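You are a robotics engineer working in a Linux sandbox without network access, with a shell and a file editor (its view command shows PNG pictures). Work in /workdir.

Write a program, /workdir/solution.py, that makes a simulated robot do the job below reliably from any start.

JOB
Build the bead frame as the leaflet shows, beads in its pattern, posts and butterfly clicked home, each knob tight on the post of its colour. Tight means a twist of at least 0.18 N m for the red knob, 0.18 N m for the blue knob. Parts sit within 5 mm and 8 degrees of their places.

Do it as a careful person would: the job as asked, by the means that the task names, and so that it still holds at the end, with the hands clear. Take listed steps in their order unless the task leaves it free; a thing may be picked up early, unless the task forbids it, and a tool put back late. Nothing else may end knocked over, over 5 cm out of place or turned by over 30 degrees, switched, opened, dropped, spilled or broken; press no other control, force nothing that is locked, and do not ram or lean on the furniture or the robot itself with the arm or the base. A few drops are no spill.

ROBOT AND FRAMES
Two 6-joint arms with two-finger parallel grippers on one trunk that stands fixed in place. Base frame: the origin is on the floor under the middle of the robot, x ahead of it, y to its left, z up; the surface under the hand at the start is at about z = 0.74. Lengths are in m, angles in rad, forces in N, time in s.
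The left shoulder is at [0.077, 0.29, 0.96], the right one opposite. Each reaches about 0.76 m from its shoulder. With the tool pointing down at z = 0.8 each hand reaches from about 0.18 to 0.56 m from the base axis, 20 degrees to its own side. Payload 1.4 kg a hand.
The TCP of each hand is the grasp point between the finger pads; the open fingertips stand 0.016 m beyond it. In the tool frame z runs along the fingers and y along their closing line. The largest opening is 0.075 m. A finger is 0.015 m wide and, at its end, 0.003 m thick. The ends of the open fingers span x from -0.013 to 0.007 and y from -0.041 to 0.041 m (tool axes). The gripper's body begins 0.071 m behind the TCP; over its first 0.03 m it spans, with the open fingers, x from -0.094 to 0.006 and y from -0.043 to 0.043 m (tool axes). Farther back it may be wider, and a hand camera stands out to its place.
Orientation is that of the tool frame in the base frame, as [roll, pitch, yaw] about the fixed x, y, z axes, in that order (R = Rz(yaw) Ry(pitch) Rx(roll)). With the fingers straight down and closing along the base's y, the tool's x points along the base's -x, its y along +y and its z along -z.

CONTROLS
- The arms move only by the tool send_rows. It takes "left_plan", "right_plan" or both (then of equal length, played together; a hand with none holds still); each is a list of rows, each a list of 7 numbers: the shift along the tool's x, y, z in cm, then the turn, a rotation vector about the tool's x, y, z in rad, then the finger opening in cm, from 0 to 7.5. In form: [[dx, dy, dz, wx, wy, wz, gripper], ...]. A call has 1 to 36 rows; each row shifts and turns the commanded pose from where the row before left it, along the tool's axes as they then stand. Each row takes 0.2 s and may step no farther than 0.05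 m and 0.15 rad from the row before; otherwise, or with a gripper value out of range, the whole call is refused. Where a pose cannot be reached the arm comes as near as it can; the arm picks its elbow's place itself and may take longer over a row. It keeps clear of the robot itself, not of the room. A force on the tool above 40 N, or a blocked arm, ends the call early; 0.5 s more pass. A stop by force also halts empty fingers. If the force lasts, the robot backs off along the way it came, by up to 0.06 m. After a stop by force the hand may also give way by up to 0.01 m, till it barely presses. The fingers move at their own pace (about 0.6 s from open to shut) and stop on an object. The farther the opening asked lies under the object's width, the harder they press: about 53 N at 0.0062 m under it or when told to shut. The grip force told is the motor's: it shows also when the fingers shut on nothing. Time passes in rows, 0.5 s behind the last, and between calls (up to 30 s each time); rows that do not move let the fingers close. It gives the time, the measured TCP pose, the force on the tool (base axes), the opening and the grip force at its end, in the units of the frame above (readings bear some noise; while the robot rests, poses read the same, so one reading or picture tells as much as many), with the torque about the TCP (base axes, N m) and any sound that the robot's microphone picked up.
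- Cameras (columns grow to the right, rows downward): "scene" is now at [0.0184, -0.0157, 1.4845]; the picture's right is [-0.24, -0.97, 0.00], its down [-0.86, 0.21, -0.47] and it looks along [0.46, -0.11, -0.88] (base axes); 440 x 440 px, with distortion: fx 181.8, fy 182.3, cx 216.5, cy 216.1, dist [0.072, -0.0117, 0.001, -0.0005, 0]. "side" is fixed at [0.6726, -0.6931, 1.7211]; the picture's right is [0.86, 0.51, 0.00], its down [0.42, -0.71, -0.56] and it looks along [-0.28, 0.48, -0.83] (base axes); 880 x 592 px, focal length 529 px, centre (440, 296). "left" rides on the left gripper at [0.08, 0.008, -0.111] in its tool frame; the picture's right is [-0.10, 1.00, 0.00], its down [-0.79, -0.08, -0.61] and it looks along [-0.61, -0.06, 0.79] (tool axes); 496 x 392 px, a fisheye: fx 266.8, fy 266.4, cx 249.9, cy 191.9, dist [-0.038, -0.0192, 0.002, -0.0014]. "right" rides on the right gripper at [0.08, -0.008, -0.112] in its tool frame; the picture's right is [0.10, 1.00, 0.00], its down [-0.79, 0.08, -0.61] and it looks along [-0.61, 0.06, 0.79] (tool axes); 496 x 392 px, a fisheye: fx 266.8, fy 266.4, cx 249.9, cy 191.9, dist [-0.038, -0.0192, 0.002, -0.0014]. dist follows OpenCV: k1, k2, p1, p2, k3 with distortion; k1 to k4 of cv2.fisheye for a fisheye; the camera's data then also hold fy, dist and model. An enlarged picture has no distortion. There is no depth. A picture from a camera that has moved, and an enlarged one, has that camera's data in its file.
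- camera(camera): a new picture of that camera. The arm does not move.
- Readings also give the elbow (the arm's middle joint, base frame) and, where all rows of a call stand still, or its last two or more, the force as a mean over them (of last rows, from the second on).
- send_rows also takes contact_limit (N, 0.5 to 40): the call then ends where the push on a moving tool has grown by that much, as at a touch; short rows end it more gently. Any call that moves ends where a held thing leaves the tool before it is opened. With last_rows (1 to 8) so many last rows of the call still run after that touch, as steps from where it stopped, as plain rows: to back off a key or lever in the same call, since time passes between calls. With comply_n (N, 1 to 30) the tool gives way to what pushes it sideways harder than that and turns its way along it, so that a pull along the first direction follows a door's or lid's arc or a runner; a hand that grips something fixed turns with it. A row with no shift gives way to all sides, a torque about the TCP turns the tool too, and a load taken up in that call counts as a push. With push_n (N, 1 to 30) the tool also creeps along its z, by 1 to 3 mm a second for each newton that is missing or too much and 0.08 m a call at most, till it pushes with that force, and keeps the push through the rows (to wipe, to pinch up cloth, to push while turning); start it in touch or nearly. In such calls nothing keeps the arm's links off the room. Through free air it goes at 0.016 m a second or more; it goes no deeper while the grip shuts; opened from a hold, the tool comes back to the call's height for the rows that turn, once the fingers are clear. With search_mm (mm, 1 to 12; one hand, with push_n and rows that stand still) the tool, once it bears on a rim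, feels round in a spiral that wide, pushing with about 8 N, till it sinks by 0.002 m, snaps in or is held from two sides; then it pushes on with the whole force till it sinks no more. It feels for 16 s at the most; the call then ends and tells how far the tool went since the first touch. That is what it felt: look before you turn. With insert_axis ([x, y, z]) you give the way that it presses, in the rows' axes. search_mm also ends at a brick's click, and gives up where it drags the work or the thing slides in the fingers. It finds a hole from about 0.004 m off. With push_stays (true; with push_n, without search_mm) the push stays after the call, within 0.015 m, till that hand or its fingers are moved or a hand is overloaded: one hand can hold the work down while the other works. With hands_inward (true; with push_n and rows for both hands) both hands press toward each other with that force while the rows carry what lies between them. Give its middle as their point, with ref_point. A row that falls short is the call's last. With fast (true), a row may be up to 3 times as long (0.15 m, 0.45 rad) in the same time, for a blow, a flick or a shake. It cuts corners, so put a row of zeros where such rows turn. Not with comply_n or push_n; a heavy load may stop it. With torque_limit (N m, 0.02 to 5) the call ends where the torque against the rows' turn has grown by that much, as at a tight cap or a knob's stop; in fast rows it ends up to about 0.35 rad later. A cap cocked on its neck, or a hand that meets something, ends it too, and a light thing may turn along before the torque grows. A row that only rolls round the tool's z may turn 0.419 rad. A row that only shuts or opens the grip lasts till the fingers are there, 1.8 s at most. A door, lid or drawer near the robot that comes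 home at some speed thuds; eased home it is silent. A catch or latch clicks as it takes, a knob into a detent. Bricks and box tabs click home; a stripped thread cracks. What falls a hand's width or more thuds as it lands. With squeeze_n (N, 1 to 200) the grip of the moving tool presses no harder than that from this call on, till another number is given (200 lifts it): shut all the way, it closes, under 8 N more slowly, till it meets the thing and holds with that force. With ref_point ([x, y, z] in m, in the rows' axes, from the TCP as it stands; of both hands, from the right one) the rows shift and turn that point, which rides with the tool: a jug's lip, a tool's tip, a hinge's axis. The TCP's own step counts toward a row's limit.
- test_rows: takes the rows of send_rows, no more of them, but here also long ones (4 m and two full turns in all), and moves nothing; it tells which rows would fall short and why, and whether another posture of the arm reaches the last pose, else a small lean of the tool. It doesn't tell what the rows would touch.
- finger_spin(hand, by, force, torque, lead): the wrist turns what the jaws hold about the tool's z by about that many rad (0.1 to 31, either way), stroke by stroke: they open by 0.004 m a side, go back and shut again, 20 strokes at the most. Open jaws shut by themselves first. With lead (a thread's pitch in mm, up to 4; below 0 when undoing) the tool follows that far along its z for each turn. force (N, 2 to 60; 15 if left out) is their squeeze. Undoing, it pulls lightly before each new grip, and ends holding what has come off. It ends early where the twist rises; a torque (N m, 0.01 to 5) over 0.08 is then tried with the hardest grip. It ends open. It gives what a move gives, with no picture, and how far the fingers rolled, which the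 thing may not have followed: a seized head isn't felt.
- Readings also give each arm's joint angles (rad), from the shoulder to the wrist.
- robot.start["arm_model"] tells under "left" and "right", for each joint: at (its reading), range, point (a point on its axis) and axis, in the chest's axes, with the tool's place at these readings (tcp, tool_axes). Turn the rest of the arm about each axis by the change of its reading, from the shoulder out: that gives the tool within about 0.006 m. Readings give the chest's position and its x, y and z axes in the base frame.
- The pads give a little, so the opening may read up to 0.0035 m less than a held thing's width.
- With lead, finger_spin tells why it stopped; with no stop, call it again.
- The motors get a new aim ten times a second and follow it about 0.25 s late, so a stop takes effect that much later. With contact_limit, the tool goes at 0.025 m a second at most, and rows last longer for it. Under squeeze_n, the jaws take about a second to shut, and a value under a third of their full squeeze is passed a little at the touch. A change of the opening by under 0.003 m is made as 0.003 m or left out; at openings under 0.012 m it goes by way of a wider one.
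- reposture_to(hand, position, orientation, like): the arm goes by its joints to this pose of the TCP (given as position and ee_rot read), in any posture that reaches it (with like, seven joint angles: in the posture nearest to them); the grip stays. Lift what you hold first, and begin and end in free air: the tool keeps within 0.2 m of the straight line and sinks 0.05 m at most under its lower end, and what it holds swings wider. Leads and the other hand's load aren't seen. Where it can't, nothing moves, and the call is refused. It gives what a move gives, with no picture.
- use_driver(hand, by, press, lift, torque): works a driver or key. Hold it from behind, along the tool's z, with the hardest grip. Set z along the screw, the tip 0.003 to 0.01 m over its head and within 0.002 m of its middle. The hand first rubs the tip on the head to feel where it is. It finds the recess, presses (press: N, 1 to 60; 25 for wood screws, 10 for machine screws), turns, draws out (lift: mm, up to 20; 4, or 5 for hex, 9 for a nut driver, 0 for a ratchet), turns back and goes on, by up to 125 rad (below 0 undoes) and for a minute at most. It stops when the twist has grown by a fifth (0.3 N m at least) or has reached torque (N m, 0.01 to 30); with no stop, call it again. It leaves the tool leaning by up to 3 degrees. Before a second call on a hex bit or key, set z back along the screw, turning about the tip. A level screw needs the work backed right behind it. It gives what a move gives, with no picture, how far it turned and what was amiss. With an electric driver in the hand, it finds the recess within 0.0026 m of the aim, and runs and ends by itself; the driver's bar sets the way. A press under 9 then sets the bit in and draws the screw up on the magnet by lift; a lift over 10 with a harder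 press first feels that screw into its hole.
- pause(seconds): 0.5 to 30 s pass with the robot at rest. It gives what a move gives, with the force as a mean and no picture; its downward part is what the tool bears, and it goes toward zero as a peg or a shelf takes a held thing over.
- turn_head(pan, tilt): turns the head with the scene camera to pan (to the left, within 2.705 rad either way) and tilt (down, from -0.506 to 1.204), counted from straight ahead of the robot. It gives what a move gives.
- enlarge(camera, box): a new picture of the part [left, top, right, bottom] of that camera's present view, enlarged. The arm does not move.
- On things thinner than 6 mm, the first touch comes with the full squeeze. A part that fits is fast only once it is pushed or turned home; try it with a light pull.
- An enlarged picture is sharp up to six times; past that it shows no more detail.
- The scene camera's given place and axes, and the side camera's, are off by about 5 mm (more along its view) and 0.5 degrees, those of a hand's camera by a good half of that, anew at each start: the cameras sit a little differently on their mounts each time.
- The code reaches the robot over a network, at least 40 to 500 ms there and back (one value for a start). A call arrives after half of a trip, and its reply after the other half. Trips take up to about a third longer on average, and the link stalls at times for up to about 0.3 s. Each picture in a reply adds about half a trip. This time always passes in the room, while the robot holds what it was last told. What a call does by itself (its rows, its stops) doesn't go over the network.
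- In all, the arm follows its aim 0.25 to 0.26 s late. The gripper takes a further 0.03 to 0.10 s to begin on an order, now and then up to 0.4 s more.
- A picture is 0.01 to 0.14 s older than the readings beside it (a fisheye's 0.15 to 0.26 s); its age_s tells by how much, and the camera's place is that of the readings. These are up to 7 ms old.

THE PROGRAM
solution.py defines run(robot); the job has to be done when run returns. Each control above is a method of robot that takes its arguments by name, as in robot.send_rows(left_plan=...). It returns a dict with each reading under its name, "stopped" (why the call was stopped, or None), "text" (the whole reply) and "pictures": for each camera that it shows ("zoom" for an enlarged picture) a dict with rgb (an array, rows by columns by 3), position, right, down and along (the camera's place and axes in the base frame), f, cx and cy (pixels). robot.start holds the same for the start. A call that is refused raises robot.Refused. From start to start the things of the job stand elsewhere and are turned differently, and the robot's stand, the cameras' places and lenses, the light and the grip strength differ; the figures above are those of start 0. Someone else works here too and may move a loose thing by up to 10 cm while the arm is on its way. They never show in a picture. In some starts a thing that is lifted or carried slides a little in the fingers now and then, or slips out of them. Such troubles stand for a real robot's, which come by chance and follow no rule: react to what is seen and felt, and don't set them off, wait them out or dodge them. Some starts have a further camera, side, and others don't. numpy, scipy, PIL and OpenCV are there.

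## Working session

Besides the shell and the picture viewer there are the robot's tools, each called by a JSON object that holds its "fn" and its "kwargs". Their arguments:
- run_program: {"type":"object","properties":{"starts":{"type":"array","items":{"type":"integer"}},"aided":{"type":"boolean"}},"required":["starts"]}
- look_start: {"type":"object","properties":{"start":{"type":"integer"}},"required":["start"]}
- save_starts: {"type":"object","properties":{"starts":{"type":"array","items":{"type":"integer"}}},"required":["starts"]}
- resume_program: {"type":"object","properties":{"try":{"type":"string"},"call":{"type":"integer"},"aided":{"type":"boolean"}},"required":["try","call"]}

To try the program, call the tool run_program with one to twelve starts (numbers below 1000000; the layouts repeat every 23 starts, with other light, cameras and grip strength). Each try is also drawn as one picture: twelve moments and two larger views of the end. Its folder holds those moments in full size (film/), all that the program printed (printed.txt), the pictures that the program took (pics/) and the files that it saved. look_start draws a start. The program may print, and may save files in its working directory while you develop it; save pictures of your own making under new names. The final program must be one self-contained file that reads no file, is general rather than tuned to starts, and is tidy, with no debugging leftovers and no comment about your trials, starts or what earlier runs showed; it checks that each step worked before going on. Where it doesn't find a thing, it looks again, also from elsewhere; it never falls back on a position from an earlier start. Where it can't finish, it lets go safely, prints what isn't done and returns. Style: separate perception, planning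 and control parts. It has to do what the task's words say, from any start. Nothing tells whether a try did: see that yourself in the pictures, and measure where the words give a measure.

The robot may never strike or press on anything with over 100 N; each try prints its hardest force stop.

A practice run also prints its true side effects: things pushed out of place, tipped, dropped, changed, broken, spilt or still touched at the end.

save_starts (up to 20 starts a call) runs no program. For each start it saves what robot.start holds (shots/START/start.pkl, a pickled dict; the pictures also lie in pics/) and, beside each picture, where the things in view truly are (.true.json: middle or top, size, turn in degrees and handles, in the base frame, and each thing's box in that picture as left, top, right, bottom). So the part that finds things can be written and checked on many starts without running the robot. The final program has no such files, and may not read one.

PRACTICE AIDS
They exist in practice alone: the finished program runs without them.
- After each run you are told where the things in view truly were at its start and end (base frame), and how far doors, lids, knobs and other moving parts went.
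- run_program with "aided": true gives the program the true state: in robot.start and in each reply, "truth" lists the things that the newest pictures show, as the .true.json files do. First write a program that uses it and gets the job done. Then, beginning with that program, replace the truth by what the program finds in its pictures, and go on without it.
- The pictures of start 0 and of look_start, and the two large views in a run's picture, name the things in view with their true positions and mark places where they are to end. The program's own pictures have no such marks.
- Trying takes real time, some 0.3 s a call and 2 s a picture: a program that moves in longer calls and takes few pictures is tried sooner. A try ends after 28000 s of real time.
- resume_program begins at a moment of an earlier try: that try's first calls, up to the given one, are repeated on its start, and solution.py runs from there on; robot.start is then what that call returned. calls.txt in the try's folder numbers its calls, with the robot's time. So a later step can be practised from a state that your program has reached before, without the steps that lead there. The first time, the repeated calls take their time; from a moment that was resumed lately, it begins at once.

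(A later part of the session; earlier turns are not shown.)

```bash
cd /workdir && cat src/f_planning.py
```

```text
# ======================================================================================
# Planning: clearances, paths, grasps, and where to put things.
# ======================================================================================

ROOMY, TIGHT = 0.013, 0.0015             # clearance in free moves, and the least next to a part
SPARE = 0.009                            # between an open finger and the part it is about to take
ALOFT = np.array([[0.0, 1.3, 1.3, 1.57], [0.3, 1.0, 0.9, 1.57]])         # middle joints that carry the hand over the frame
JOINT_LEVERS = np.array([0.45, 0.45, 0.35, 0.22, 0.16, 0.12])
FINGER_SKIN = np.vstack([skin(gripper_solids(0)[2:3], 0.006), skin(gripper_solids(0)[3:4], 0.010)])
HAND_SKIN = {hand: np.vstack([skin(PALM, 0.013), skin(camera_solids(hand), 0.008)]) for hand in SIDES}
TRUNK = {hand: trunk_bodies(hand) for hand in SIDES}


def strain(model, tools):
    """A cost for tool poses that bring joints near the ends of their ranges; infinite beyond them."""
    margin = model.slack(model.solve(tools))
    return np.where(margin > 0.05, 3 * np.clip(1 - margin / 0.3, 0, 1) ** 2, np.inf)


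def raised(poses, height):
    return shift(z=height) @ poses


class Room:
    """What one arm has to keep clear of, with its fingers so far open and perhaps a load (thing, pose in the tool)."""

    def __init__(self, model, things, opening, load=None, margin=ROOMY):
        self.model, self.margin, self.far = model, margin, margin + 0.012
        finger = FINGER_SKIN + Y * opening / 2
        self.points = np.vstack([finger, finger * (1, -1, 1), HAND_SKIN[model.hand]]
                                + ([apply(load[1], load[0].shape.skin)] if load else []))
        self.bodies = bodies_of(things) + TRUNK[model.hand]
        boxes = np.array([apply(pose, solid.bounds) for pose, solid in self.bodies])
        self.low, self.high = boxes.min(1) - self.far, boxes.max(1) + self.far

    def clearance(self, joints):
        """The distance to the nearest obstacle for each posture."""
        tools, (_, elbow, end, wrist, motor) = forward(self.model.hand, joints)
        links = [elbow + (end - elbow) * t for t in (0.3, 0.5, 0.7, 0.85, 1)] + [(end + wrist) / 2, wrist, motor]
        tools, links = self.model.root @ tools, apply(self.model.root, np.stack(links, 1))
        least = np.full(len(joints), self.far)
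        for points, radius in ((apply(tools, self.points), 0.0), (links, 0.053)):
            low, high = points.min(1) - radius, points.max(1) + radius
            least = np.minimum(least, low[:, 2] - TABLE)
            close = ((low[None] < self.high[:, None]) & (high[None] > self.low[:, None])).all(-1)
            for i in np.flatnonzero(close.any(1)):
                (pose, solid), rows = self.bodies[i], np.flatnonzero(close[i])
                some = points[rows]
                row, column = np.nonzero(((some > self.low[i] - radius) & (some < self.high[i] + radius)).all(-1))
                np.minimum.at(least, rows[row], solid.distance(apply(inverse(pose), some[row, column])) - radius)
        return least

    def clearance_at(self, tools, slack=0.03):
        """The same for tool poses; negative where one is out of reach."""
        joints = self.model.solve(np.reshape(tools, (-1, 4, 4)))
        return np.where(self.model.slack(joints) > slack, self.clearance(joints), -1)

    def way_out(self, tool, least=0.03, roomy=ROOMY):
        """The end of a straight move from a tight place into the open, or None."""
        back, inward = -tool[:3, 2], tool[:3, 0]
        steps = np.r_[0, 0.006, np.arange(0.012, 0.14 if roomy == ROOMY else 0.2, 0.012)]
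        slack = min(0.03, self.model.slack(self.model.solve(tool)) - 0.02)
        for way in (back, Z, unit(back + Z), unit(back + inward), inward):
            tools = np.array([frame(way * step) @ tool for step in steps])
            clear = self.clearance_at(tools[:7], slack)
            if not (clear[-1] > roomy and least <= steps[6]) and clear[1:].min() > min(0, clear[0] - 0.001):
                clear = np.r_[clear, self.clearance_at(tools[7:], slack)]
            passable = np.cumprod(clear >= min(clear[0] - 0.0005, 0.003)) > 0
            free = np.flatnonzero(passable & (clear > roomy) & (steps[:len(clear)] >= least))
            if len(free):
                return tools[free[0]]
        return None

    def exits(self, start, goal):
        """Postures that are likely to lead out of tight places, or over everything."""
        tools = self.model.tool(np.array([start, goal]))
        steps = (0.03, 0.06, 0.1, 0.17, 0.25)
        beside = [frame(way * step) @ tool for tool in tools for step in steps
                  for aside in (tool[:3, 0], -tool[:3, 0], -tool[:3, 2]) for way in (aside, unit(Z + aside))]
        above = [raised(tool, step) for tool in tools for step in steps]
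        aloft = [np.r_[joints[0], pitches, joints[5]] for joints in np.linspace(start, goal, 4) for pitches in ALOFT]
        return np.vstack([self.model.solve(np.array(beside + above)), aloft])

    def path(self, start, goal):
        """Postures that lead from start to goal through the open, or None.

        It tries the shortest route through scattered postures; where that is blocked, ways near by get a toll.
        """
        ends = self.clearance(np.array([start, goal])) - 0.001

        def spare(joints):
            allowed = np.full(len(joints), self.margin)
            for end, clear in zip((start, goal), ends):
                away = np.linalg.norm((joints - end) * JOINT_LEVERS, axis=1)
                allowed = np.minimum(allowed, clear + 0.03 * away + 0.12 * np.maximum(away - 0.08, 0))
            return self.clearance(joints) - allowed

        def blockage(a, b):
            joints = np.linspace(a, b, int(np.linalg.norm((a - b) * JOINT_LEVERS) / 0.010) + 3)
            for some in (joints[2::5], joints):
                if (room := spare(some)).min() < 0:
                    return some[np.argmin(room)]
            return None

        def toll(place):
            away = np.linalg.norm((nodes - place) * JOINT_LEVERS, axis=1)
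            return 0.04 * (away[:, None] + away - lengths < 0.015)

        verdicts, random = {(0, 1): blockage(start, goal)}, np.random.default_rng(0)
        nodes, more = np.array([start, goal]), self.exits(start, goal)
        if verdicts[0, 1] is None:
            return nodes
        for scatter in (0.15, 0.25, 0.35, 0.5, 0.7):
            middles = start + (goal - start) * np.clip(random.uniform(-0.2, 1.2, (90, 1)), 0, 1)
            more = np.vstack([more, middles + random.normal(size=middles.shape) * scatter * (0.7, 1, 1, 1, 0.5, 1)])
            nodes, more = np.vstack([nodes, more[(self.model.slack(more) > 0.07) & (spare(more) > 0.001)]]), more[:0]
            lengths = np.linalg.norm((nodes[:, None] - nodes) * JOINT_LEVERS, axis=2)
            costs = lengths + 0.02 + sum(toll(place) for place in verdicts.values() if place is not None)
            for _ in range(70):
                for (i, j), place in verdicts.items():
                    costs[i, j] = costs[j, i] = lengths[i, j] if place is None else np.inf
                before = dijkstra(costs, indices=0, return_predecessors=True)[1]
                if before[1] < 0:
                    break
                route = [1]
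                while route[0] != 0:
                    route.insert(0, before[route[0]])
                for edge in (tuple(sorted(pair)) for pair in zip(route, route[1:])):
                    if edge not in verdicts:
                        verdicts[edge] = blockage(nodes[edge[0]], nodes[edge[1]])
                    if verdicts[edge] is not None:
                        costs += toll(verdicts[edge])
                        break
                else:
                    return nodes[route]
        return None


@functools.lru_cache
def grasps_of(kind):
    """All ways to hold a part: the tool's poses in its frame, the widths between the pads, and costs."""
    poses, widths, costs = [], [], []
    angles = np.arange(0, 360, 5) * DEG
    for (point, axis, width, cost), sign in itertools.product(SHAPES[kind].pinches, (1, -1)):
        down = -Z if abs(axis[2]) < 0.5 else X
        axes = np.c_[np.cross(sign * axis, down), sign * axis, down] @ spins(1, angles)
        for short, extra in ((0, 0), (0.005, 0.4), (0.009, 1.5), (0.0125, 3)):
            poses += [frame(point - short * a[:, 2], a) for a in axes]
            widths += [width] * len(axes)
            costs += [cost + extra] * len(axes)
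    poses, costs = np.array(poses), np.array(costs)
    if SHAPES[kind].tall:                                       # the camera should see past a tall part to its foot
        eyes = unit(apply(poses, CAMERA_PLACE[None])[:, 0])
        costs += 4 * np.clip(1 - np.hypot(eyes[:, 0], eyes[:, 1]) / 0.3, 0, 1)
    return poses, np.array(widths), costs


def slant_cost(tools):
    slant = np.arccos(np.clip(-tools[..., 2, 2], -1, 1))
    return np.where(slant < 70 * DEG, slant ** 2, np.inf)


class Goal:
    """Where a part is to go: its equal end poses, how far above them it comes in, and how far it may slide down."""

    def __init__(self, poses, rise, slide=0.0, upright_tool=False, costs=None):
        self.poses, self.rise, self.slide, self.upright_tool = np.array(poses), rise, slide, upright_tool
        self.costs = np.zeros(len(poses)) if costs is None else np.array(costs)


class Transfer:
    """A plan to take a thing with one hand and bring it to one of a goal's poses."""

    def __init__(self, cost, hand, thing, grasp, width, end):
        self.cost, self.hand, self.thing, self.grasp, self.width, self.end = cost, hand, thing, grasp, width, end


def opening_for(width, spare=SPARE):
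    return min(WIDEST, width + 2 * spare)


def in_stand(thing):
    return thing.kind in STAND_DEPTH and lean(thing.pose) < 0.5


def lift_height(thing):
    """How far a thing must rise to come free of the table, or of the stand it is in."""
    return STAND_DEPTH[thing.kind] + 0.016 if in_stand(thing) else 0.024


def tightness(clearance):
    return 3 * max(0, 1 - clearance / 0.008) ** 2 if clearance > TIGHT else np.inf


class Planner:
    """Chooses hand and grasp for one thing among the others."""

    def __init__(self, models, thing, others):
        self.models, self.thing, self.others = models, thing, others
        grasps, self.widths, costs = grasps_of(thing.kind)
        tips = apply(thing.pose @ grasps, np.array([(x, 0, z) for x, z, _ in FINGER[:2]]))
        rises = np.maximum(0, TABLE + 0.002 - tips[..., 2].min(1))               # that keep the fingertips off the table
        self.grasps, self.costs = grasps.copy(), costs + np.where(rises < 0.007, 500 * rises, np.inf)
        self.grasps[:, :3, 3] += np.outer(rises, thing.pose[2, :3])
        for failed in thing.failed_grasps:
            self.costs = self.costs + 2.0 * (np.einsum("nij,ij->n", self.grasps[:, :3, :3], failed[:3, :3]) > 2.85)
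        self.taking, self.placing = {}, {}

    def taking_cost(self, hand, index):
        """The cost of the tightness around a grasp where the thing is now."""
        if (hand, index) not in self.taking:
            tool, width = self.thing.pose @ self.grasps[index], self.widths[index]
            room = Room(self.models[hand], self.others + [self.thing], opening_for(width))
            cost = tightness(room.clearance_at(tool)[0] + (0.002 if width > 0.058 else 0))
            if cost < np.inf:
                lifted = between(tool, raised(tool, lift_height(self.thing)), 2)
                if Room(self.models[hand], self.others, width).clearance_at(lifted).min() < TIGHT or room.way_out(tool) is None:
                    cost = np.inf
            self.taking[hand, index] = cost
        return self.taking[hand, index]

    def descent(self, hand, grasp, width, end, goal):
        """The cost of bringing the thing down to an end pose, and how far above it the hand has to let go."""
        tool = end @ grasp
        key = (hand, width, goal.rise) + tuple(np.round(tool[:3].ravel(), 4) + 0.0)
        if key not in self.placing:
            heights = np.linspace(goal.rise + 0.008, 0, int(goal.rise / 0.008) + 2)
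            room = Room(self.models[hand], self.others, opening_for(width, 0.005))
            clear = room.clearance_at(np.array([raised(tool, h) for h in heights]))
            limits = np.where(heights <= goal.slide, 0.005, TIGHT) if goal.slide else TIGHT
            count = int(np.cumprod(clear > limits).sum())
            cost, above = np.inf, heights[max(count - 1, 0)]
            if count and above <= goal.slide:
                placed = Thing(self.thing.kind, end)
                if Room(self.models[hand], self.others + [placed], opening_for(width, 0.005)).way_out(raised(tool, above), 0.01) is not None:
                    cost = tightness(clear[:count].min()) + 25 * above
            self.placing[key] = cost, above
        return self.placing[key]

    def end_costs(self, hand, grasps, goal):
        """The costs of posture for each grasp (rows) at each of the goal's poses (columns)."""
        tools = goal.poses[None] @ grasps[:, None]
        costs = slant_cost(tools) + goal.costs
        if goal.upright_tool:
            costs[-tools[..., 2, 2] < np.cos(3 * DEG)] = np.inf
        some = np.isfinite(costs)
        costs[some] += np.maximum(*(strain(self.models[hand], raised(tools[some], h)) for h in (goal.slide, goal.rise + 0.012)))
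        return costs

    def transfer(self, goal, hands=SIDES, effort=250):
        """The best direct way to bring the thing to the goal, or None."""
        options = []
        tools = self.thing.pose @ self.grasps
        for hand in hands:
            costs = self.costs + slant_cost(tools)
            usable = np.flatnonzero(np.isfinite(costs))
            costs[usable] += np.maximum(*(strain(self.models[hand], raised(tools[usable], h)) for h in (0, lift_height(self.thing))))
            usable = usable[np.isfinite(costs[usable])]
            totals = costs[usable, None] + self.end_costs(hand, self.grasps[usable], goal)
            options += [(totals[i, j], hand, usable[i], j) for i, j in zip(*np.nonzero(np.isfinite(totals)))]
        best, spent = None, len(self.taking) + len(self.placing)
        for cost, hand, index, j in sorted(options):
            work = len(self.taking) + len(self.placing) - spent
            if best and (cost + 25 * max(0, goal.slide - 0.04) > best.cost - 0.1 or work > effort / 3) or work > effort:
                break
            cost += self.taking_cost(hand, index)
            if cost < (best.cost if best else np.inf):
                cost += self.descent(hand, self.grasps[index], self.widths[index], goal.poses[j], goal)[0]
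                if cost < (best.cost if best else np.inf):
                    best = Transfer(cost, hand, self.thing, self.grasps[index], self.widths[index], goal.poses[j])
        return best

    def best_end(self, hand, grasp, width, goal):
        """The goal's pose that suits a thing already held by this grasp, or None."""
        costs = self.end_costs(hand, grasp[None], goal)[0]
        totals = [(costs[j] + self.descent(hand, grasp, width, goal.poses[j], goal)[0], j)
                  for j in np.argsort(costs)[:16] if costs[j] < np.inf]
        return goal.poses[min(totals)[1]] if totals and min(totals)[0] < np.inf else None


HOVER = 0.008                            # a part waits this far above the place where it first touches
RAIL_SEAT = BASE_TOP - TENON + POST_TOP
ROD_TOP = BASE_TOP - ROD_DEPTH + ROD_LENGTH
KNOB_REACH = 0.355                       # from the shoulder, for a hand that points straight down on a knob


class Step:
    """One part to build in, with its seat on the base.

    depth: how far it goes down from its first touch. short: how far above its seat a light push leaves it.
    slide: how far it may slide down by itself.
    """

    def __init__(self, kind, x, z, depth, short=0.0, slide=0.0):
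        self.kind, self.seat, self.depth, self.short, self.slide = kind, shift(x, 0, z), depth, short, slide
        self.part = None

    def goal(self, base):
        return Goal(base @ self.seat @ SHAPES[self.kind].twins, self.depth + HOVER, self.slide, "knob" in self.kind)


def building_steps(pattern):
    """The leaflet's steps in their order."""
    steps = [Step("rod", x, BASE_TOP - ROD_DEPTH, ROD_DEPTH) for x in ROD_PLACES]
    for layer, kinds in enumerate(pattern):
        z = BASE_TOP + layer * BEAD_HEIGHT
        steps += [Step(kind, x, z, ROD_TOP - z, slide=ROD_TOP - z - 0.025) for kind, x in zip(kinds, ROD_PLACES)]
    steps += [Step(colour + " post", x, BASE_TOP - TENON, TENON, 0.001) for colour, x in POST_PLACES.items()]
    steps += [Step("rail", 0, RAIL_SEAT, STUD_TOP - POST_TOP)]
    steps += [Step(colour + " knob", x, RAIL_SEAT + RAIL_HEIGHT, STUD_TOP - POST_TOP - RAIL_HEIGHT, 0.0075)
              for colour, x in POST_PLACES.items()]
    return steps + [Step("butterfly", 0, RAIL_SEAT + RAIL_HEIGHT - PEG, PEG, 0.001)]


KNOB_GRASP = frame(Z * 0.022, DOWN)


def about_knob(knob, yaws):
    """Tool poses that hold the knob from above at these yaws."""
    return np.array([flat(*knob.pose[:2, 3], yaw, knob.pose[2, 3]) @ KNOB_GRASP for yaw in yaws])


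def stroke(model, knob, tool, way):
    """Tool poses about the knob, from the tool's yaw to the end of the wrist's range; way is -1 for clockwise."""
    poses = about_knob(knob, heading(tool @ inverse(KNOB_GRASP)) + way * np.arange(0, 4.6, 0.06))
    joints = model.solve(poses)
    roll = joints[:, 5] * np.sign(np.median(np.diff(joints[:, 5])))
    others = model.slack(np.c_[joints[:, :5], np.zeros(len(joints))])
    return poses[:max(1, int(np.cumprod((roll < JOINT_RANGE[5, 1] - 0.2) & (others > 0.03)).sum()))]


def reaches(models, points):
    """The level distances of points from the left and the right shoulder."""
    return np.stack([model.reach(points) for model in models.values()], -1)


class Floor:
    """A map of how far each cell of the table is from each thing, and from the table's edge."""

    def __init__(self, things, table):
        self.things, self.table = things, table
        self.distances = [self.distance_map(thing) for thing in things]

    @staticmethod
    def cells(points):
        return (points[..., :2] - MAP_CORNER) / CELL

    def distance_map(self, thing):
        free = np.ones(MAP_SIZE[::-1], np.float32)
        for pose, solid in thing.bodies():
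            hull = cv2.convexHull(self.cells(apply(pose, solid.corners)).astype(np.float32))
            paint(MAP_SIZE, hull[:, 0], 0, free)
        return cv2.distanceTransform(free.astype(np.uint8), cv2.DIST_L2, 5) * CELL

    @staticmethod
    def footprints(shape, poses):
        sparse = shape.skin[np.unique(np.round(apply(poses[0], shape.skin)[:, :2] / 0.012), axis=0, return_index=True)[1]]
        return apply(poses, sparse)[..., :2]

    def distances_to(self, shape, poses):
        """For each pose of the shape, its distance from each thing."""
        cells = np.round(self.cells(self.footprints(shape, poses))).astype(int)
        column, row = np.moveaxis(np.clip(cells, 0, np.array(MAP_SIZE) - 1), -1, 0)
        return np.array([distance[row, column].min(1) for distance in self.distances]).T

    def room(self, shape, poses):
        """For each pose of the shape: its distance from each thing, and from the table's edge."""
        points = self.footprints(shape, poses)
        return self.distances_to(shape, poses), np.minimum(points - self.table[0], self.table[1] - points).min((1, 2))


def building_sites(models, base, things, table):
    """Poses for the base from which the arms can do every step, the best first, each with the things in its way."""
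    others = [thing for thing in things if thing is not base]
    poses = np.array([flat(x, y, yaw * DEG) for yaw in (90, 75, 105, 60, 120) for x in np.arange(0.28, 0.401, 0.01)
                      for y in np.arange(-0.34, 0.341, 0.015)])
    poses = poses @ turn(Z * np.pi * (base.pose[1, 0] < 0))
    floor = Floor(others, table)
    room, edge = floor.room(base.shape, poses)
    fixed = np.array([thing.kind in ("stand", "leaflet") or thing.kind in STAND_DEPTH for thing in others])
    in_way = (room < np.where(fixed, 0.015, 0.020)) | (floor.room(SHAPES["rail"], poses)[0] < 0.06) & ~fixed
    posts = reaches(models, apply(poses, np.outer(list(POST_PLACES.values()), X)))
    rods = reaches(models, apply(poses, np.outer(ROD_PLACES, X))).max(1)
    costs = in_way.sum(1) + 2 * np.abs(poses[:, 0, 0]) + 30 * np.clip(posts.min(2).max(1) - 0.325, 0, 1)
    costs += 40 * np.clip(0.035 - edge, 0, 1) + 40 * np.clip(0.05 - room[:, fixed].min(1), 0, 1)
    for thing in others:
        taking = reaches(models, thing.centre)
        placing = posts.max(1) if "post" in thing.kind else rods
        if thing.kind not in ("stand", "leaflet") and "knob" not in thing.kind:
            effort = 5 * np.clip(taking - 0.55, 0, 1) + 5 * np.clip(placing - 0.42, 0, 1)
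            costs += np.minimum(np.where((taking < 0.68) & (placing < 0.60), effort, np.inf).min(1), 1.5 + 3 * (thing.kind in STAND_DEPTH))
    costs[(edge < 0.012) | (in_way & fixed).any(1) | (posts.min(2).max(1) > KNOB_REACH) | (posts.min((1, 2)) < 0.22)] = np.inf
    return [(poses[i], [thing for thing, hit in zip(others, in_way[i]) if hit]) for i in np.argsort(costs) if costs[i] < np.inf]


def stopover(models, thing, others, table, goal, keep_clear=()):
    """A transfer to a free place on the table from which the thing can go on to the goal, or at least nearer to that."""
    shape, planner = thing.shape, Planner(models, thing, others)
    floor = Floor(others + list(keep_clear), table)
    places = np.array([(x, y) for x in np.arange(0.22, 0.62, 0.02) for y in np.arange(-0.8, 0.6, 0.02)])
    tall = np.array([apply(other.pose, other.shape.corners)[:, 2].max() > TABLE + 0.06 or other in keep_clear
                     for other in floor.things])
    target = reaches(models, goal.poses[0, :3, 3])
    onward = (np.abs(reaches(models, places) - 0.34) * 8 + 10 * np.clip(target - (KNOB_REACH if goal.upright_tool else 0.47), 0, 1) * (
        10 if goal.upright_tool else 1)).min(1)
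    giving = (8 * np.clip(reaches(models, places) - 0.42, 0, 1) + 100 * (reaches(models, places) > 0.66) + 20 * np.clip(
        reaches(models, thing.centre) - max(0.6, reaches(models, thing.centre).min()), 0, 1)).min(1)
    fallback = None
    for rest in sorted((rest for rest in shape.rests if lean(rest) < lean(thing.pose) + 0.5 or len(shape.rests) == 1), key=lean):
        round_ = lean(rest) < 0.1 and shape.order > 4
        yaws = np.arange(0, 360 / shape.order if lean(rest) < 0.1 else 360, 30) * DEG
        options = []
        for yaw in yaws[:1] if round_ else yaws:
            poses = np.array([shift(*place) for place in places]) @ flat(0, 0, yaw) @ rest
            room, edge = floor.room(shape, poses)
            costs = onward + giving + np.linalg.norm(places - thing.centre[:2], axis=1)
            costs += 60 * np.clip(np.where(tall, 0.075, 0.04) - room, 0, 1).max(1) + 50 * np.clip(0.06 - edge, 0, 1)
            costs[(room < np.where(tall, 0.03, 0.02)).any(1) | (edge < 0.015)] = np.inf
            for _ in range(8):
                options.append((costs.min(), poses[np.argmin(costs)]))
                costs[np.linalg.norm(places - places[np.argmin(costs)], axis=1) < 0.05] = np.inf
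        for cost, pose in sorted(options, key=lambda option: option[0])[:16]:
            plan = cost < 50 and planner.transfer(Goal(pose @ shape.twins, 0.02, 0.008 * (lean(rest) > 1)), effort=80)
            if plan and Planner(models, Thing(thing.kind, pose), others + list(keep_clear)).transfer(goal, effort=80):
                return plan
            fallback = fallback or plan
    return fallback or None


def resting_place(models, hand, load, others, table):
    """A free place on the table where the hand can put what it holds, at worst just as it is held; or None."""
    shape, floor, options = load.thing.shape, Floor(others, table), []
    as_held = frame(axes=load.thing.pose[:3, :3]) @ frame(-shape.centre)
    as_held = raised(as_held, -apply(as_held, shape.corners)[:, 2].min())
    places = np.array([(x, y) for x in np.arange(0.22, 0.62, 0.02) for y in np.arange(-0.8, 0.6, 0.02)])
    places = places[np.abs(models[hand].reach(places) - 0.38) < 0.15]
    for rest, yaw in itertools.product(shape.rests + [as_held], np.arange(0, 360, 30) * DEG):
        poses = np.array([shift(*place) for place in places]) @ flat(0, 0, yaw) @ rest
        room, edge = floor.room(shape, poses)
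        costs = 5 * np.abs(models[hand].reach(places) - 0.36) + 60 * np.clip(0.07 - np.minimum(room.min(1), edge), 0, 1)
        costs += 20 if rest is as_held else 3 * lean(rest)
        options += [(costs[i], poses[i]) for i in np.argsort(costs)[:12:4] if min(room[i].min(), edge[i]) > 0.015]
    planner = Planner(models, load.thing, others)
    for _, pose in sorted(options, key=lambda option: option[0]):
        end = planner.best_end(hand, inverse(load.pose), load.width, Goal(pose @ shape.twins, 0.03, 0.022))
        if end is not None:
            return end
    return None


def drag(models, thing, others):
    """For a thing out of reach: a hand, and the poses in which its shut fingertips draw the thing nearer by its top.

    Rolled on its side, the hand can lie flatter and so reach farther than it can for a grasp.
    """
    hand = min(models, key=lambda hand: models[hand].reach(thing.centre))
    model, floor, room = models[hand], Floor(others, None), Room(models[hand], others, 0.0)
    height, options = apply(thing.pose, thing.shape.corners)[:, 2].max() - TABLE, []
    azimuth = np.arctan2(*(thing.centre - shoulder(hand))[1::-1])
    for length, swerve in itertools.product((0.08, 0.06, 0.04), np.array([0, 25, -25]) * DEG):
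        way = -flat(0, 0, azimuth + swerve)[:3, 0]
        moves = np.array([frame(way * step) for step in np.linspace(0, length, 9)])
        if floor.distances_to(thing.shape, moves[1:] @ thing.pose).min() < 0.012:
            continue
        touch = frame(np.r_[thing.centre[:2], TABLE + height + 0.002] - 0.25 * height * way)
        for slant, roll, yaw in itertools.product(np.arange(30, 75, 4) * DEG, (0, 1.57, -1.57), (0, 0.17, -0.17)):
            tips = [turn(Z * (azimuth + yaw)) @ turn(Y * (easing - slant)) @ frame(axes=DOWN) @ turn(Z * roll)
                    for easing in np.linspace(0, 1.5 * length, 9)]
            tools = moves @ touch @ tips @ shift(z=-FINGERTIP)
            cost = strain(model, tools).max() + slant ** 2 - 30 * length + abs(swerve)
            options += [(cost, tools)] * int(cost < np.inf)
        for _, tools in sorted(options, key=lambda option: option[0]):
            if room.clearance_at(np.r_[tools, raised(tools[[0, -1]], 0.03)]).min() > 0.005:
                return hand, tools
        options = []
    return None


def lookouts(room, points, things, count, farthest=0.45):
    """Varied postures in the open from which the hand's camera sees most of the points."""
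    random, target = np.random.default_rng(0), points.mean(0)
    joints = random.uniform((-1.2, -0.2, 0.8, 0.2, 1.2, -1.5), (1.2, 1.3, 2.2, 1.4, 1.95, 1.5), (6000, 6))
    tools = room.model.tool(joints)
    cameras = tools @ room.model.mount
    rays = target - cameras[:, :3, 3]
    distances = np.linalg.norm(rays, axis=1)
    good = ((unit(rays) * cameras[:, :3, 2]).sum(1) > np.cos(32 * DEG)) & (unit(rays)[:, 2] < -0.5) & (distances > 0.16)
    good &= (tools[:, 2, 2] < -0.6) & (tools[:, 0, 3] > 0.2)
    good = np.flatnonzero(good & (distances < max(farthest, np.min(distances[good], initial=9) + 0.1)))[:250]
    good = good[room.clearance(joints[good]) > room.margin + 0.005] if len(good) else good
    hand, shares = gripper_solids(WIDEST), []
    for i in good:
        seen = unit(apply(inverse(cameras[i]), points))[:, 2] > np.cos(42 * DEG)
        shares.append((seen & ~hidden(cameras[i, :3, 3], points, [(tools[i], s) for s in hand] + bodies_of(things))).mean())
    chosen, shares = [], np.array(shares)
    while len(chosen) < count and shares.max(initial=0) > 0.3:
        apart = np.min([np.linalg.norm((joints[good] - other) * (1, 1, 1, 1, 1, 0.5), axis=1) for other in chosen], 0) if chosen else 0
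        best = np.argmax((2 * np.minimum(shares, 0.8) - 2 * distances[good] + np.minimum(apart, 1.0)) - 9 * (shares <= 0.3))
        chosen.append(joints[good[best]])
        shares[best] = 0
    return chosen


def showing_pose(room, tool, load, things, across_base, head):
    """A pose near the tool's in which the cameras see the load against a background of another colour."""
    options, model = [], room.model
    for offset in (0, 0.04, -0.04, 0.065, -0.065):
        pose = frame(offset * across_base) @ tool
        if room.clearance_at(between(tool, pose, 6)).min() > 0.008:
            views = [blank_view(pose @ model.mount, [(pose, solid) for solid in gripper_solids(load.width)])]
            views += [blank_view(head, arm_bodies(model, model.solve(pose), load.width))] * int(load.thing.shape.tall)
            bodies, merit = Thing(load.thing.kind, pose @ load.pose).bodies(), 0
            foot = min(apply(place, solid.corners)[:, 2].min() for place, solid in bodies) + TENON * ("post" in load.thing.kind)
            for view in views:
                heights = outline(view, bodies, bodies_of(things) + view.blinds)[0][:, 2]
                merit += np.sqrt(len(heights) + 5 * (heights < foot + 0.02).sum())
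            options.append((merit * (1 - abs(offset)), offset))
    return frame(max(options, default=(0, 0))[1] * across_base) @ tool
```

```bash
cd /workdir && cat src/d_vision.py
```

```text
# ======================================================================================
# Perception: colours, and fitting the outlines of known shapes to pictures.
# ======================================================================================

TINTS = {"red": (0, 16, 0.11, 2), "wood": (27, 10, 0.045, 0.33), "yellow": (45, 10.5, 0.16, 2),
         "green": (138, 28, 0.075, 2), "blue": (222, 22, 0.08, 2), "purple": (282, 34, 0.06, 2)}
GREY_PATCH = {"scene": np.s_[300:, 100:340], "left": np.s_[270:380, 150:350], "right": np.s_[270:380, 150:350]}
WIDEST_RAY = 64 * DEG
GLARE, GLOOM = 195, 20


def chroma(rgb):
    r, g, b = np.moveaxis(rgb, -1, 0)
    total = r + g + b + 10
    return (r - (g + b) / 2) / total, 0.866 * (g - b) / total


def tint(rgb, colour):
    """How surely white-balanced pixels have the named colour, from 0 to 1."""
    hue, width, palest, deepest = TINTS[colour]
    x, y = chroma(rgb)
    off = np.abs((np.degrees(np.arctan2(y, x)) - hue + 180) % 360 - 180)
    depth = np.hypot(x, y)
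    inside = np.minimum((width - off) / 6, np.minimum(depth - palest, deepest - depth) / 0.04)
    return np.clip(inside + 0.5, 0, 1)


def white_balance(name, picture):
    """Channel gains that make the robot's own body grey."""
    pixels = picture["rgb"][GREY_PATCH[name]].reshape(-1, 3).astype(np.float32)
    pixels = pixels[(pixels.min(1) > 15) & (pixels.max(1) < 235)]
    return 1 / np.median(pixels / pixels.mean(1, keepdims=True), axis=0)


def given_pose(picture):
    axes = np.c_[picture["right"], picture["down"], picture["along"]]
    return frame(picture["position"], Rotation.from_matrix(axes).as_matrix())


def lens_pixels(picture, points):
    """Where points, in the camera's axes, lie in its full picture."""
    x, y, z = points.T
    radius, k = np.hypot(x, y) + 1e-9, picture["dist"]
    if picture["model"] == "fisheye":
        t = np.minimum(np.arctan2(radius, z), 1.2)
        bent = t * (1 + k[0] * t ** 2 + k[1] * t ** 4 + k[2] * t ** 6 + k[3] * t ** 8)
    else:
        t = np.minimum(radius / np.maximum(z, 1e-3), 1.8)
        bent = t * (1 + k[0] * t ** 2 + k[1] * t ** 4 + k[4] * t ** 6)
    return np.c_[picture["f"] * x * bent / radius + picture["cx"], picture["fy"] * y * bent / radius + picture["cy"]]


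class View:
    """A white-balanced picture without distortion. blinds are the robot's bodies that may be in it."""

    def __init__(self, rgb, focal, middle, pose, blinds=(), valid=None):
        self.rgb = cv2.GaussianBlur(rgb.astype(np.float32), (0, 0), 0.7)
        self.focal, self.middle, self.pose, self.blinds = focal, np.array(middle, float), pose, list(blinds)
        self.size = np.array(rgb.shape[1::-1])
        if valid is None:
            columns, rows = np.meshgrid(*(np.arange(n) - m for n, m in zip(self.size, self.middle)))
            valid = np.hypot(columns, rows) < focal * np.tan(WIDEST_RAY) if self.blinds else np.ones(rgb.shape[:2])
        self.valid = cv2.erode(valid.astype(np.uint8), np.ones((7, 7)), borderValue=0).astype(np.float32)
        self.tints, self.reading = {}, None

    @property
    def eye(self):
        return self.pose[:3, 3]

    @property
    def lens(self):
        return np.array([[self.focal, 0, self.middle[0]], [0, self.focal, self.middle[1]], [0, 0, 1]])

    def local(self, points):
        return (points - self.eye) @ self.pose[:3, :3]

    def pixels(self, points):
        local = self.local(points)
        return local[..., :2] / np.maximum(local[..., 2:], 0.005) * self.focal + self.middle

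    def tint(self, colour):
        if colour not in self.tints:
            self.tints[colour] = tint(self.rgb, colour)
        return self.tints[colour]

    def corners(self, pose, solid):
        """The corners of as much of the solid as lies before the camera."""
        corners = apply(pose, solid.corners)
        depth = self.local(corners)[:, 2] - 0.02
        front, back = np.flatnonzero(depth > 0)[:, None], np.flatnonzero(depth <= 0)
        cut = corners[front] + (corners[back] - corners[front]) * (depth[front] / (depth[front] - depth[back]))[..., None]
        return np.vstack([corners[depth > 0], cut.reshape(-1, 3)])

    def silhouette(self, pose, solid):
        pixels = self.pixels(self.corners(pose, solid)).astype(np.float32)
        return cv2.convexHull(pixels)[:, 0] if len(pixels) else np.full((3, 2), -9.0)

    def slopes(self, points, origin):
        """The derivatives of the points' pixels by a nudge about the origin: points x 2 x 6."""
        local = self.local(points)
        rows = (np.eye(3)[:2] - local[:, :2, None] / local[:, None, 2:] * Z) * self.focal / local[:, None, 2:]
        rows = rows @ self.pose[:3, :3].T
        return np.concatenate([rows, np.cross((points - origin)[:, None], rows)], -1)

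    def near(self, bodies, points, pad):
        """Those of the bodies that overlap the points in this picture."""
        pixels = self.pixels(points)
        low, high = pixels.min(0) - pad, pixels.max(0) + pad
        boxes = [self.pixels(apply(pose, solid.bounds)) for pose, solid in bodies]
        return [body for body, box in zip(bodies, boxes) if (box.max(0) > low).all() and (box.min(0) < high).all()]


def blank_view(pose, blinds):
    """A wide view without a picture, to tell what a camera would see."""
    return View(np.zeros((520, 520, 3)), 200, (260, 260), pose, blinds)


def sample(image, pixels):
    pixels = np.atleast_2d(pixels).astype(np.float32)
    if pixels.size == 0:
        return np.zeros(pixels.shape[:-1] + image.shape[2:], np.float32)
    grid = pixels if pixels.ndim == 3 else pixels[None]
    values = cv2.remap(image, grid[..., 0], grid[..., 1], cv2.INTER_LINEAR)
    return values if pixels.ndim == 3 else values[0]


def hidden(eye, points, bodies, grow=0.0):
    covered = np.zeros(len(points), bool)
    for pose, solid in bodies:
        back = inverse(pose)
        covered |= solid.hides(apply(back, eye), apply(back, points), grow)
    return covered


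def stitch(views, axes, focal, middle, size):
    """Joins views from one place into a single view with the given axes and lens."""
    joined = View(np.zeros((8, 8, 3)), focal, middle, frame(views[0].eye, axes))
    rgb, best = np.zeros(size[::-1] + (3,), np.float32), np.zeros(size[::-1], np.float32)
    for view in views:
        warp = joined.lens @ axes.T @ view.pose[:3, :3] @ np.linalg.inv(view.lens)
        inset = cv2.distanceTransform(view.valid.astype(np.uint8), cv2.DIST_L1, 3)
        tile, weight = cv2.warpPerspective(view.rgb, warp, size), cv2.warpPerspective(inset, warp, size)
        shared = (weight > 1) & (best > 1)
        if shared.sum() > 200:
            tile *= np.median(rgb[shared].sum(1) / (tile[shared].sum(1) + 1))
        better = weight > best
        rgb[better], best[better] = tile[better], weight[better]
    return View(rgb, focal, middle, joined.pose, views[0].blinds, best > 1)


def spread(pose, shifts, turns, axes=np.eye(3), pivot=None):
    """The nudges of one standard deviation, as columns: along and about the axes through the pivot."""
    arm = np.zeros(3) if pivot is None else pose[:3, 3] - pivot
    return np.block([[axes * shifts, np.cross(axes.T, arm).T * turns], [np.zeros((3, 3)), axes * turns]])


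def outline(view, bodies, others):
    """Visible points on the outlines of the coloured bodies: places, pixels, outward normals, colours."""
    found = []
    for pose, solid in bodies:
        corners = view.corners(pose, solid)
        if solid.colour is None or len(corners) < 3:
            continue
        depth, pixels = view.local(corners)[:, 2], view.pixels(corners)
        ring = cv2.convexHull(pixels.astype(np.float32), returnPoints=False)[:, 0]
        a, b = ring, np.roll(ring, -1)
        sides = pixels[b] - pixels[a]
        ends = np.cumsum(np.linalg.norm(sides, axis=1))
        places = np.linspace(0, ends[-1], int(np.clip(ends[-1] / 5, 40, 4000)), endpoint=False) + 0.5
        i = np.minimum(np.searchsorted(ends, places), len(ring) - 1)
        t = 1 - (ends[i] - places) / np.linalg.norm(sides[i], axis=1)
        t = (t * depth[a[i]] / (t * depth[a[i]] + (1 - t) * depth[b[i]]))[:, None]
        points = corners[a[i]] * (1 - t) + corners[b[i]] * t
        shown = np.flatnonzero(sample(view.valid, view.pixels(points)) > 0.99)
        i, points = (column[shown[::len(shown) // 200 + 1]] for column in (i, points))
        own = [body for body in bodies if body[1] is not solid or body[0] is not pose]
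        alike = [body for body in own + others if body[1].colour == solid.colour]
        nearer = points + unit(view.eye - points) * 0.002 * (solid.colour == "dark")
        clear = ~hidden(view.eye, nearer, own, 0.0003) & ~hidden(view.eye, points, others, 0.001)
        clear &= ~hidden(view.eye, view.eye + 4 * (points - view.eye), alike, 0.001)
        normals = unit(np.c_[sides[i, 1], -sides[i, 0]])
        found.append((points[clear], normals[clear], np.full(clear.sum(), solid.colour)))
    if not found:
        return np.zeros((0, 3)), np.zeros((0, 2)), np.zeros((0, 2)), np.zeros(0, str)
    points, normals, colours = (np.concatenate(column) for column in zip(*found))
    return points, view.pixels(points), normals, colours


def nearest_edges(view, pixels, normals, colours, reach):
    """How far along each normal the colour ends at an edge (nan where there is none), and what each finding is worth.

    It is worth little where glare or gloom may hide the true edge.
    """
    span = int(2 * reach) + 1
    steps = np.arange(-span - 3, span + 4.0)
    strips = sample(view.rgb, pixels[:, None] + normals[:, None] * steps[:, None])
    light = strips.mean(2)
    inside = np.clip(2 - 2.7 * light / (light.max(1, keepdims=True) + 1), 0, 1)
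    for colour in set(colours) - {"dark"}:
        inside[colours == colour] = tint(strips[colours == colour], colour)
    contrast = np.linalg.norm(strips[:, 2:] - strips[:, :-2], axis=2)[:, 1:-1]
    merit = np.minimum(contrast[:, 1:-1], 40) * np.clip(inside[:, :-6] - inside[:, 6:], 0, 1)
    steps, row = steps[3:-3], np.arange(len(pixels))
    j = np.argmax(merit * np.exp(-(steps / (2 * reach)) ** 2), 1)
    good = merit[row, j] > 4
    for _ in range(2):
        j = np.clip(j + np.argmax(contrast[row[:, None], j[:, None] + np.arange(3)], 1) - 1, 0, len(steps) - 1)
    before, peak, after = contrast[row[:, None], j[:, None] + np.arange(3)].T
    offsets = steps[j] + np.clip(0.5 * (before - after) / np.minimum(before - 2 * peak + after, -1e-3), -1, 1)
    within = light[:, span - 2:span + 2]
    blank = (within.max(1) < GLOOM) | (within.min(1) > GLARE)
    light = light[row[:, None], j[:, None] + np.array([0, 3, 5, 6])]
    glare = light[:, 1:].max(1) > np.maximum(GLARE, 1.15 * light[:, 0])
    return np.where(good, offsets, np.nan), np.where(np.where(good, glare, blank) & (colours != "dark"), 0.2, 1.0)


class Fit:
    """A fitted pose. support is the share of the visible outline that lies on edges.

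    firmness is the same share with each point counted by its say in the pose, so that the end of a rod weighs as much
    as a side. loose is the nudge that moves the points without an edge by a pixel, and the others least.
    """

    def __init__(self, pose, seen, support=0.0, firmness=0.0, information=np.zeros((6, 6)), loose=np.zeros(6)):
        self.pose, self.seen, self.support, self.information, self.loose = pose, seen, support, information, loose
        self.merit = (support + firmness) / 2


def fit_outline(views, solids, pose, doubt, others=(), reach=6.0, start=None):
    """Refines the pose of solids that is known to within doubt (see spread), from their edges in the views.

    One more unknown for each view lets the whole outline swell or shrink a little, as blur and shading make it.
    """
    prior, pose = pose, pose if start is None else start
    amount = np.r_[np.linalg.lstsq(doubt, difference(pose, prior), rcond=None)[0], np.zeros(len(views))]
    corners = apply(pose, np.vstack([solid.bounds for solid in solids]))
    blockers = [view.near(list(others) + view.blinds, corners, 3 * reach) for view in views]
    for reach in [reach * 0.6 ** i for i in range(12) if reach * 0.6 ** i > 1.6] + [1.5, 1.2]:
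        rows = [np.zeros((0, len(amount) + 4))]
        for k, view in enumerate(views):
            points, pixels, normals, colours = outline(view, [(pose, solid) for solid in solids], blockers[k])
            if len(points) >= 6:
                scale = view.focal / view.local(points)[:, 2].mean()
                swell = np.hypot(0.25, 0.00012 * scale) * np.eye(len(views))[k]
                offsets, worth = nearest_edges(view, pixels + normals * (swell @ amount[6:]), normals, colours, reach)
                slopes = np.einsum("ni,nij->nj", normals, view.slopes(points, pose[:3, 3]))
                constant = np.r_[swell, scale, min(1, 20 / max(worth @ np.isfinite(offsets), 1))]
                rows.append(np.c_[slopes, np.tile(constant, (len(points), 1)), worth, offsets])
        rows = np.vstack(rows)
        slopes, (scales, shares, worth, offsets) = rows[:, :-4], rows[:, -4:].T
        if np.isfinite(offsets).sum() < 6:
            return Fit(pose, worth.sum())
        offsets, effects = np.nan_to_num(offsets, nan=1e6), np.c_[slopes[:, :6] @ doubt, slopes[:, 6:]]
        trust, step = shares * worth ** 2 / ((0.25 * reach) ** 2 + (0.0001 * scales) ** 2), np.zeros(len(amount))
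        for i in range(6):
            errors = offsets - effects @ step
            weights = trust / (1 + (errors / (reach * max(0.5, 2 - i / 2) + 0.0001 * scales)) ** 2) ** 2
            normal = effects.T @ (effects * weights[:, None]) + np.eye(len(amount))
            step = np.linalg.solve(normal, effects.T @ (weights * offsets) - amount)
        amount = amount + step
        pose = nudged(prior, doubt @ amount[:6])
    whole = slopes.T @ (slopes * weights[:, None])
    information = whole[:6, :6] - whole[:6, 6:] @ np.linalg.solve(whole[6:, 6:] + np.eye(len(views)), whole[6:, :6])
    on_edge, swollen = np.abs(errors) < 1.0 + 0.0004 * scales, 0.1 * max(0, np.abs(amount[6:]).max() - 3)
    normal = effects.T @ (effects * trust[:, None]) + np.eye(len(amount))
    say = trust * (effects * np.linalg.solve(normal, effects.T).T).sum(1)
    loose = eigh(effects.T @ (effects * (trust * ~on_edge)[:, None]), normal)[1][:, -1]
    return Fit(pose, worth.sum(), worth @ on_edge / worth.sum() - swollen, say @ on_edge / say.sum() - swollen, information,
               doubt @ loose[:6] / np.abs(effects @ loose).max())


def paint(size, polygon, value, image=None):
    image = np.zeros(tuple(size[::-1]), np.float32) if image is None else image
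    return cv2.fillConvexPoly(image, np.round(np.clip(polygon, -9000, 9000) * 8).astype(np.int32), value, cv2.LINE_8, 3)


def rough_match(view, solids, pose, doubt, others=()):
    """The pose, shifted within its doubt to where the colours in the picture suit it best."""
    corners = apply(pose, np.vstack([solid.corners for solid in solids]))
    slopes = view.slopes(corners.mean(0)[None], pose[:3, 3])[0] @ doubt
    scale, cover = 160 / view.size.max(), slopes @ slopes.T
    size = np.ceil(view.size * scale).astype(int)
    pad = int(np.clip(3.5 * np.sqrt(cover.trace()) * scale, 3, 70))
    known = cv2.resize(view.valid, tuple(size), interpolation=cv2.INTER_AREA)
    for body in view.blinds:
        paint(size, view.silhouette(*body) * scale, 0, known)
    masks = {}
    for solid in solids:
        if solid.colour in TINTS:
            masks[solid.colour] = paint(size, view.silhouette(pose, solid) * scale, 1, masks.get(solid.colour))
    whole = np.max(list(masks.values()), axis=0)
    merit = 0
    for colour, mask in masks.items():
        evidence = cv2.resize(view.tint(colour), tuple(size), interpolation=cv2.INTER_AREA) - 0.4
        for other in others:
            if other[1].colour == colour:
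                paint(size, view.silhouette(*other) * scale, 0, evidence)
        rim = cv2.dilate(mask, np.ones((7, 7))) * (1 - whole)
        merit = merit + cv2.matchTemplate(np.pad(evidence * known, pad), mask - rim, cv2.TM_CCORR)
    moves = np.stack(np.meshgrid(*[np.arange(-pad, pad + 1)] * 2), -1) / scale
    oddness = np.einsum("abi,ij,abj->ab", moves, np.linalg.inv(cover + np.eye(2)), moves)
    best = np.unravel_index(np.argmax(merit / max(whole.sum(), 1) - 0.004 * oddness), merit.shape)
    return nudged(pose, doubt @ slopes.T @ np.linalg.solve(cover + np.eye(2), moves[best]))


def locate(views, solids, pose, doubt, others=(), turns=(0,)):
    """The best fit within the doubt.

    It starts from the pose's rough match or the pose itself, also turned about its z, and then from places along the
    way that the edges found so far leave open.
    """
    reach = np.clip(0.003 * views[0].focal / np.linalg.norm(pose[:3, 3] - views[0].eye), 6, 16)
    best = None
    for start, angle in itertools.product((rough_match(views[0], solids, pose, doubt, others), pose), turns):
        fit = fit_outline(views, solids, pose @ turn(Z * angle), doubt, others, reach, start @ turn(Z * angle))
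        if best is None or fit.merit > best.merit:
            best, prior = fit, pose @ turn(Z * angle)
        if best.merit > 0.88:
            return best
    for start in [nudged(best.pose, best.loose * 2 * reach * k) for k in (1, -1, 2, -2, 3, -3) if best.support > 0.4]:
        if best.merit < 0.88 and np.linalg.norm(np.linalg.solve(doubt, difference(start, prior))) < 4:
            fit = fit_outline(views, solids, prior, doubt, others, reach, start)
            best = fit if fit.merit > best.merit + 0.03 else best
    return best


def colour_match(view, thing, others=()):
    """The share of the thing's visible face that has its colour, and the share of it that is visible."""
    right = visible = total = 0
    blockers = view.near(list(others) + view.blinds, apply(thing.pose, thing.shape.corners), 2)
    for solid in thing.shape.solids:
        if solid.colour:
            blend = np.random.default_rng(0).dirichlet(np.full(8, 0.6), 300) @ solid.bounds
            points = apply(thing.pose, blend[solid.distance(blend) < -0.001])
            own = [(thing.pose, other) for other in thing.shape.solids if other.colour != solid.colour]
            pixels = view.pixels(points)
            clear = (sample(view.valid, pixels) > 0.99) & ~hidden(view.eye, points, blockers + own, 0.0005)
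            size = np.ptp(solid.bounds, axis=0).prod() ** (2 / 3) / len(points)
            right += size * tint(sample(view.rgb, pixels[clear]), solid.colour).sum()
            visible, total = visible + size * clear.sum(), total + size * len(points)
    return right / max(visible, 1e-9), visible / total


def hole_match(view, thing, others=()):
    """From -1 to 1: whether the holes that face the camera show dark; 0 if none can be seen."""
    votes = []
    ring = np.linspace(0, 2 * np.pi, 10, endpoint=False)
    for centre, axis, radius in thing.shape.holes:
        u = unit(np.cross(axis, (1, 2, 3)))
        circle = np.outer(np.cos(ring), u) + np.outer(np.sin(ring), np.cross(axis, u))
        inner, outer = (apply(thing.pose, centre + circle * r) for r in (0.45 * radius, 1.3 * radius + 0.003))
        facing = unit(view.eye - inner[0]) @ thing.pose[:3, :3] @ axis
        clear = (sample(view.valid, view.pixels(inner)) > 0.99) & ~hidden(view.eye, inner, list(others) + view.blinds)
        if facing > 0.3 and clear.mean() > 0.5:
            dark, light = (np.median(sample(view.rgb, view.pixels(p[clear])).sum(1)) for p in (inner, outer))
            votes.append(np.clip((0.75 - dark / (light + 1)) / 0.2, -1, 1))
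    return np.mean(votes) if votes else 0.0


class Calibration:
    """Finds the errors of both arms and of the head camera from their views of the base."""

    HEAD_DOUBT = np.r_[0.005, 0.005, 0.008, [0.009] * 3]

    def __init__(self, models):
        self.models, self.head_error = models, np.zeros(6)
        self.places, self.sightings = [], []

    def new_place(self, pose):
        self.places.append(np.r_[pose[:2, 3], heading(pose)])

    def camera_pose(self, name, reading):
        """The true pose of a camera; the reading is an arm's joint angles, or the head camera's given pose."""
        if name == "scene":
            return nudged(reading, self.head_error)
        model = self.models[name]
        return model.tool(model.true_joints(reading)) @ model.mount

    def add(self, name, view, fit):
        play = spread(fit.pose, [0.0006] * 3, [0.002] * 3, pivot=view.eye) * (0.3 if name == "scene" else 1)
        noise = np.linalg.inv(fit.information + np.diag([1e3] * 3 + [10] * 3)) + play @ play.T
        weight = np.linalg.inv(np.linalg.cholesky(noise))
        self.sightings.append((name, view.reading, inverse(view.pose) @ fit.pose, weight, len(self.places) - 1))

    def solve(self):
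        """Updates the errors, and returns the base's pose at its newest place."""
        size = len(ArmModel.DOUBT)

        def misses(x):
            for i, model in enumerate(self.models.values()):
                model.set_errors(ArmModel.EXPECTED + ArmModel.DOUBT * x[i * size:(i + 1) * size])
            self.head_error = self.HEAD_DOUBT * x[2 * size:2 * size + 6]
            self.places = list(places + 0.03 * x[2 * size + 6:].reshape(-1, 3))
            errors = np.array([weight @ difference(self.camera_pose(name, reading) @ seen, flat(*self.places[place]))
                               for name, reading, seen, weight, place in self.sightings])
            return np.r_[(errors / (1 + (errors ** 2).sum(1, keepdims=True) / 30) ** 0.25).ravel(), x]

        places = np.array(self.places)
        start = [(model.errors - ArmModel.EXPECTED) / ArmModel.DOUBT for model in self.models.values()]
        start = np.r_[np.concatenate(start), self.head_error / self.HEAD_DOUBT, np.zeros(places.size)]
        misses(least_squares(misses, start, max_nfev=10).x)
        return flat(*self.places[-1])
```

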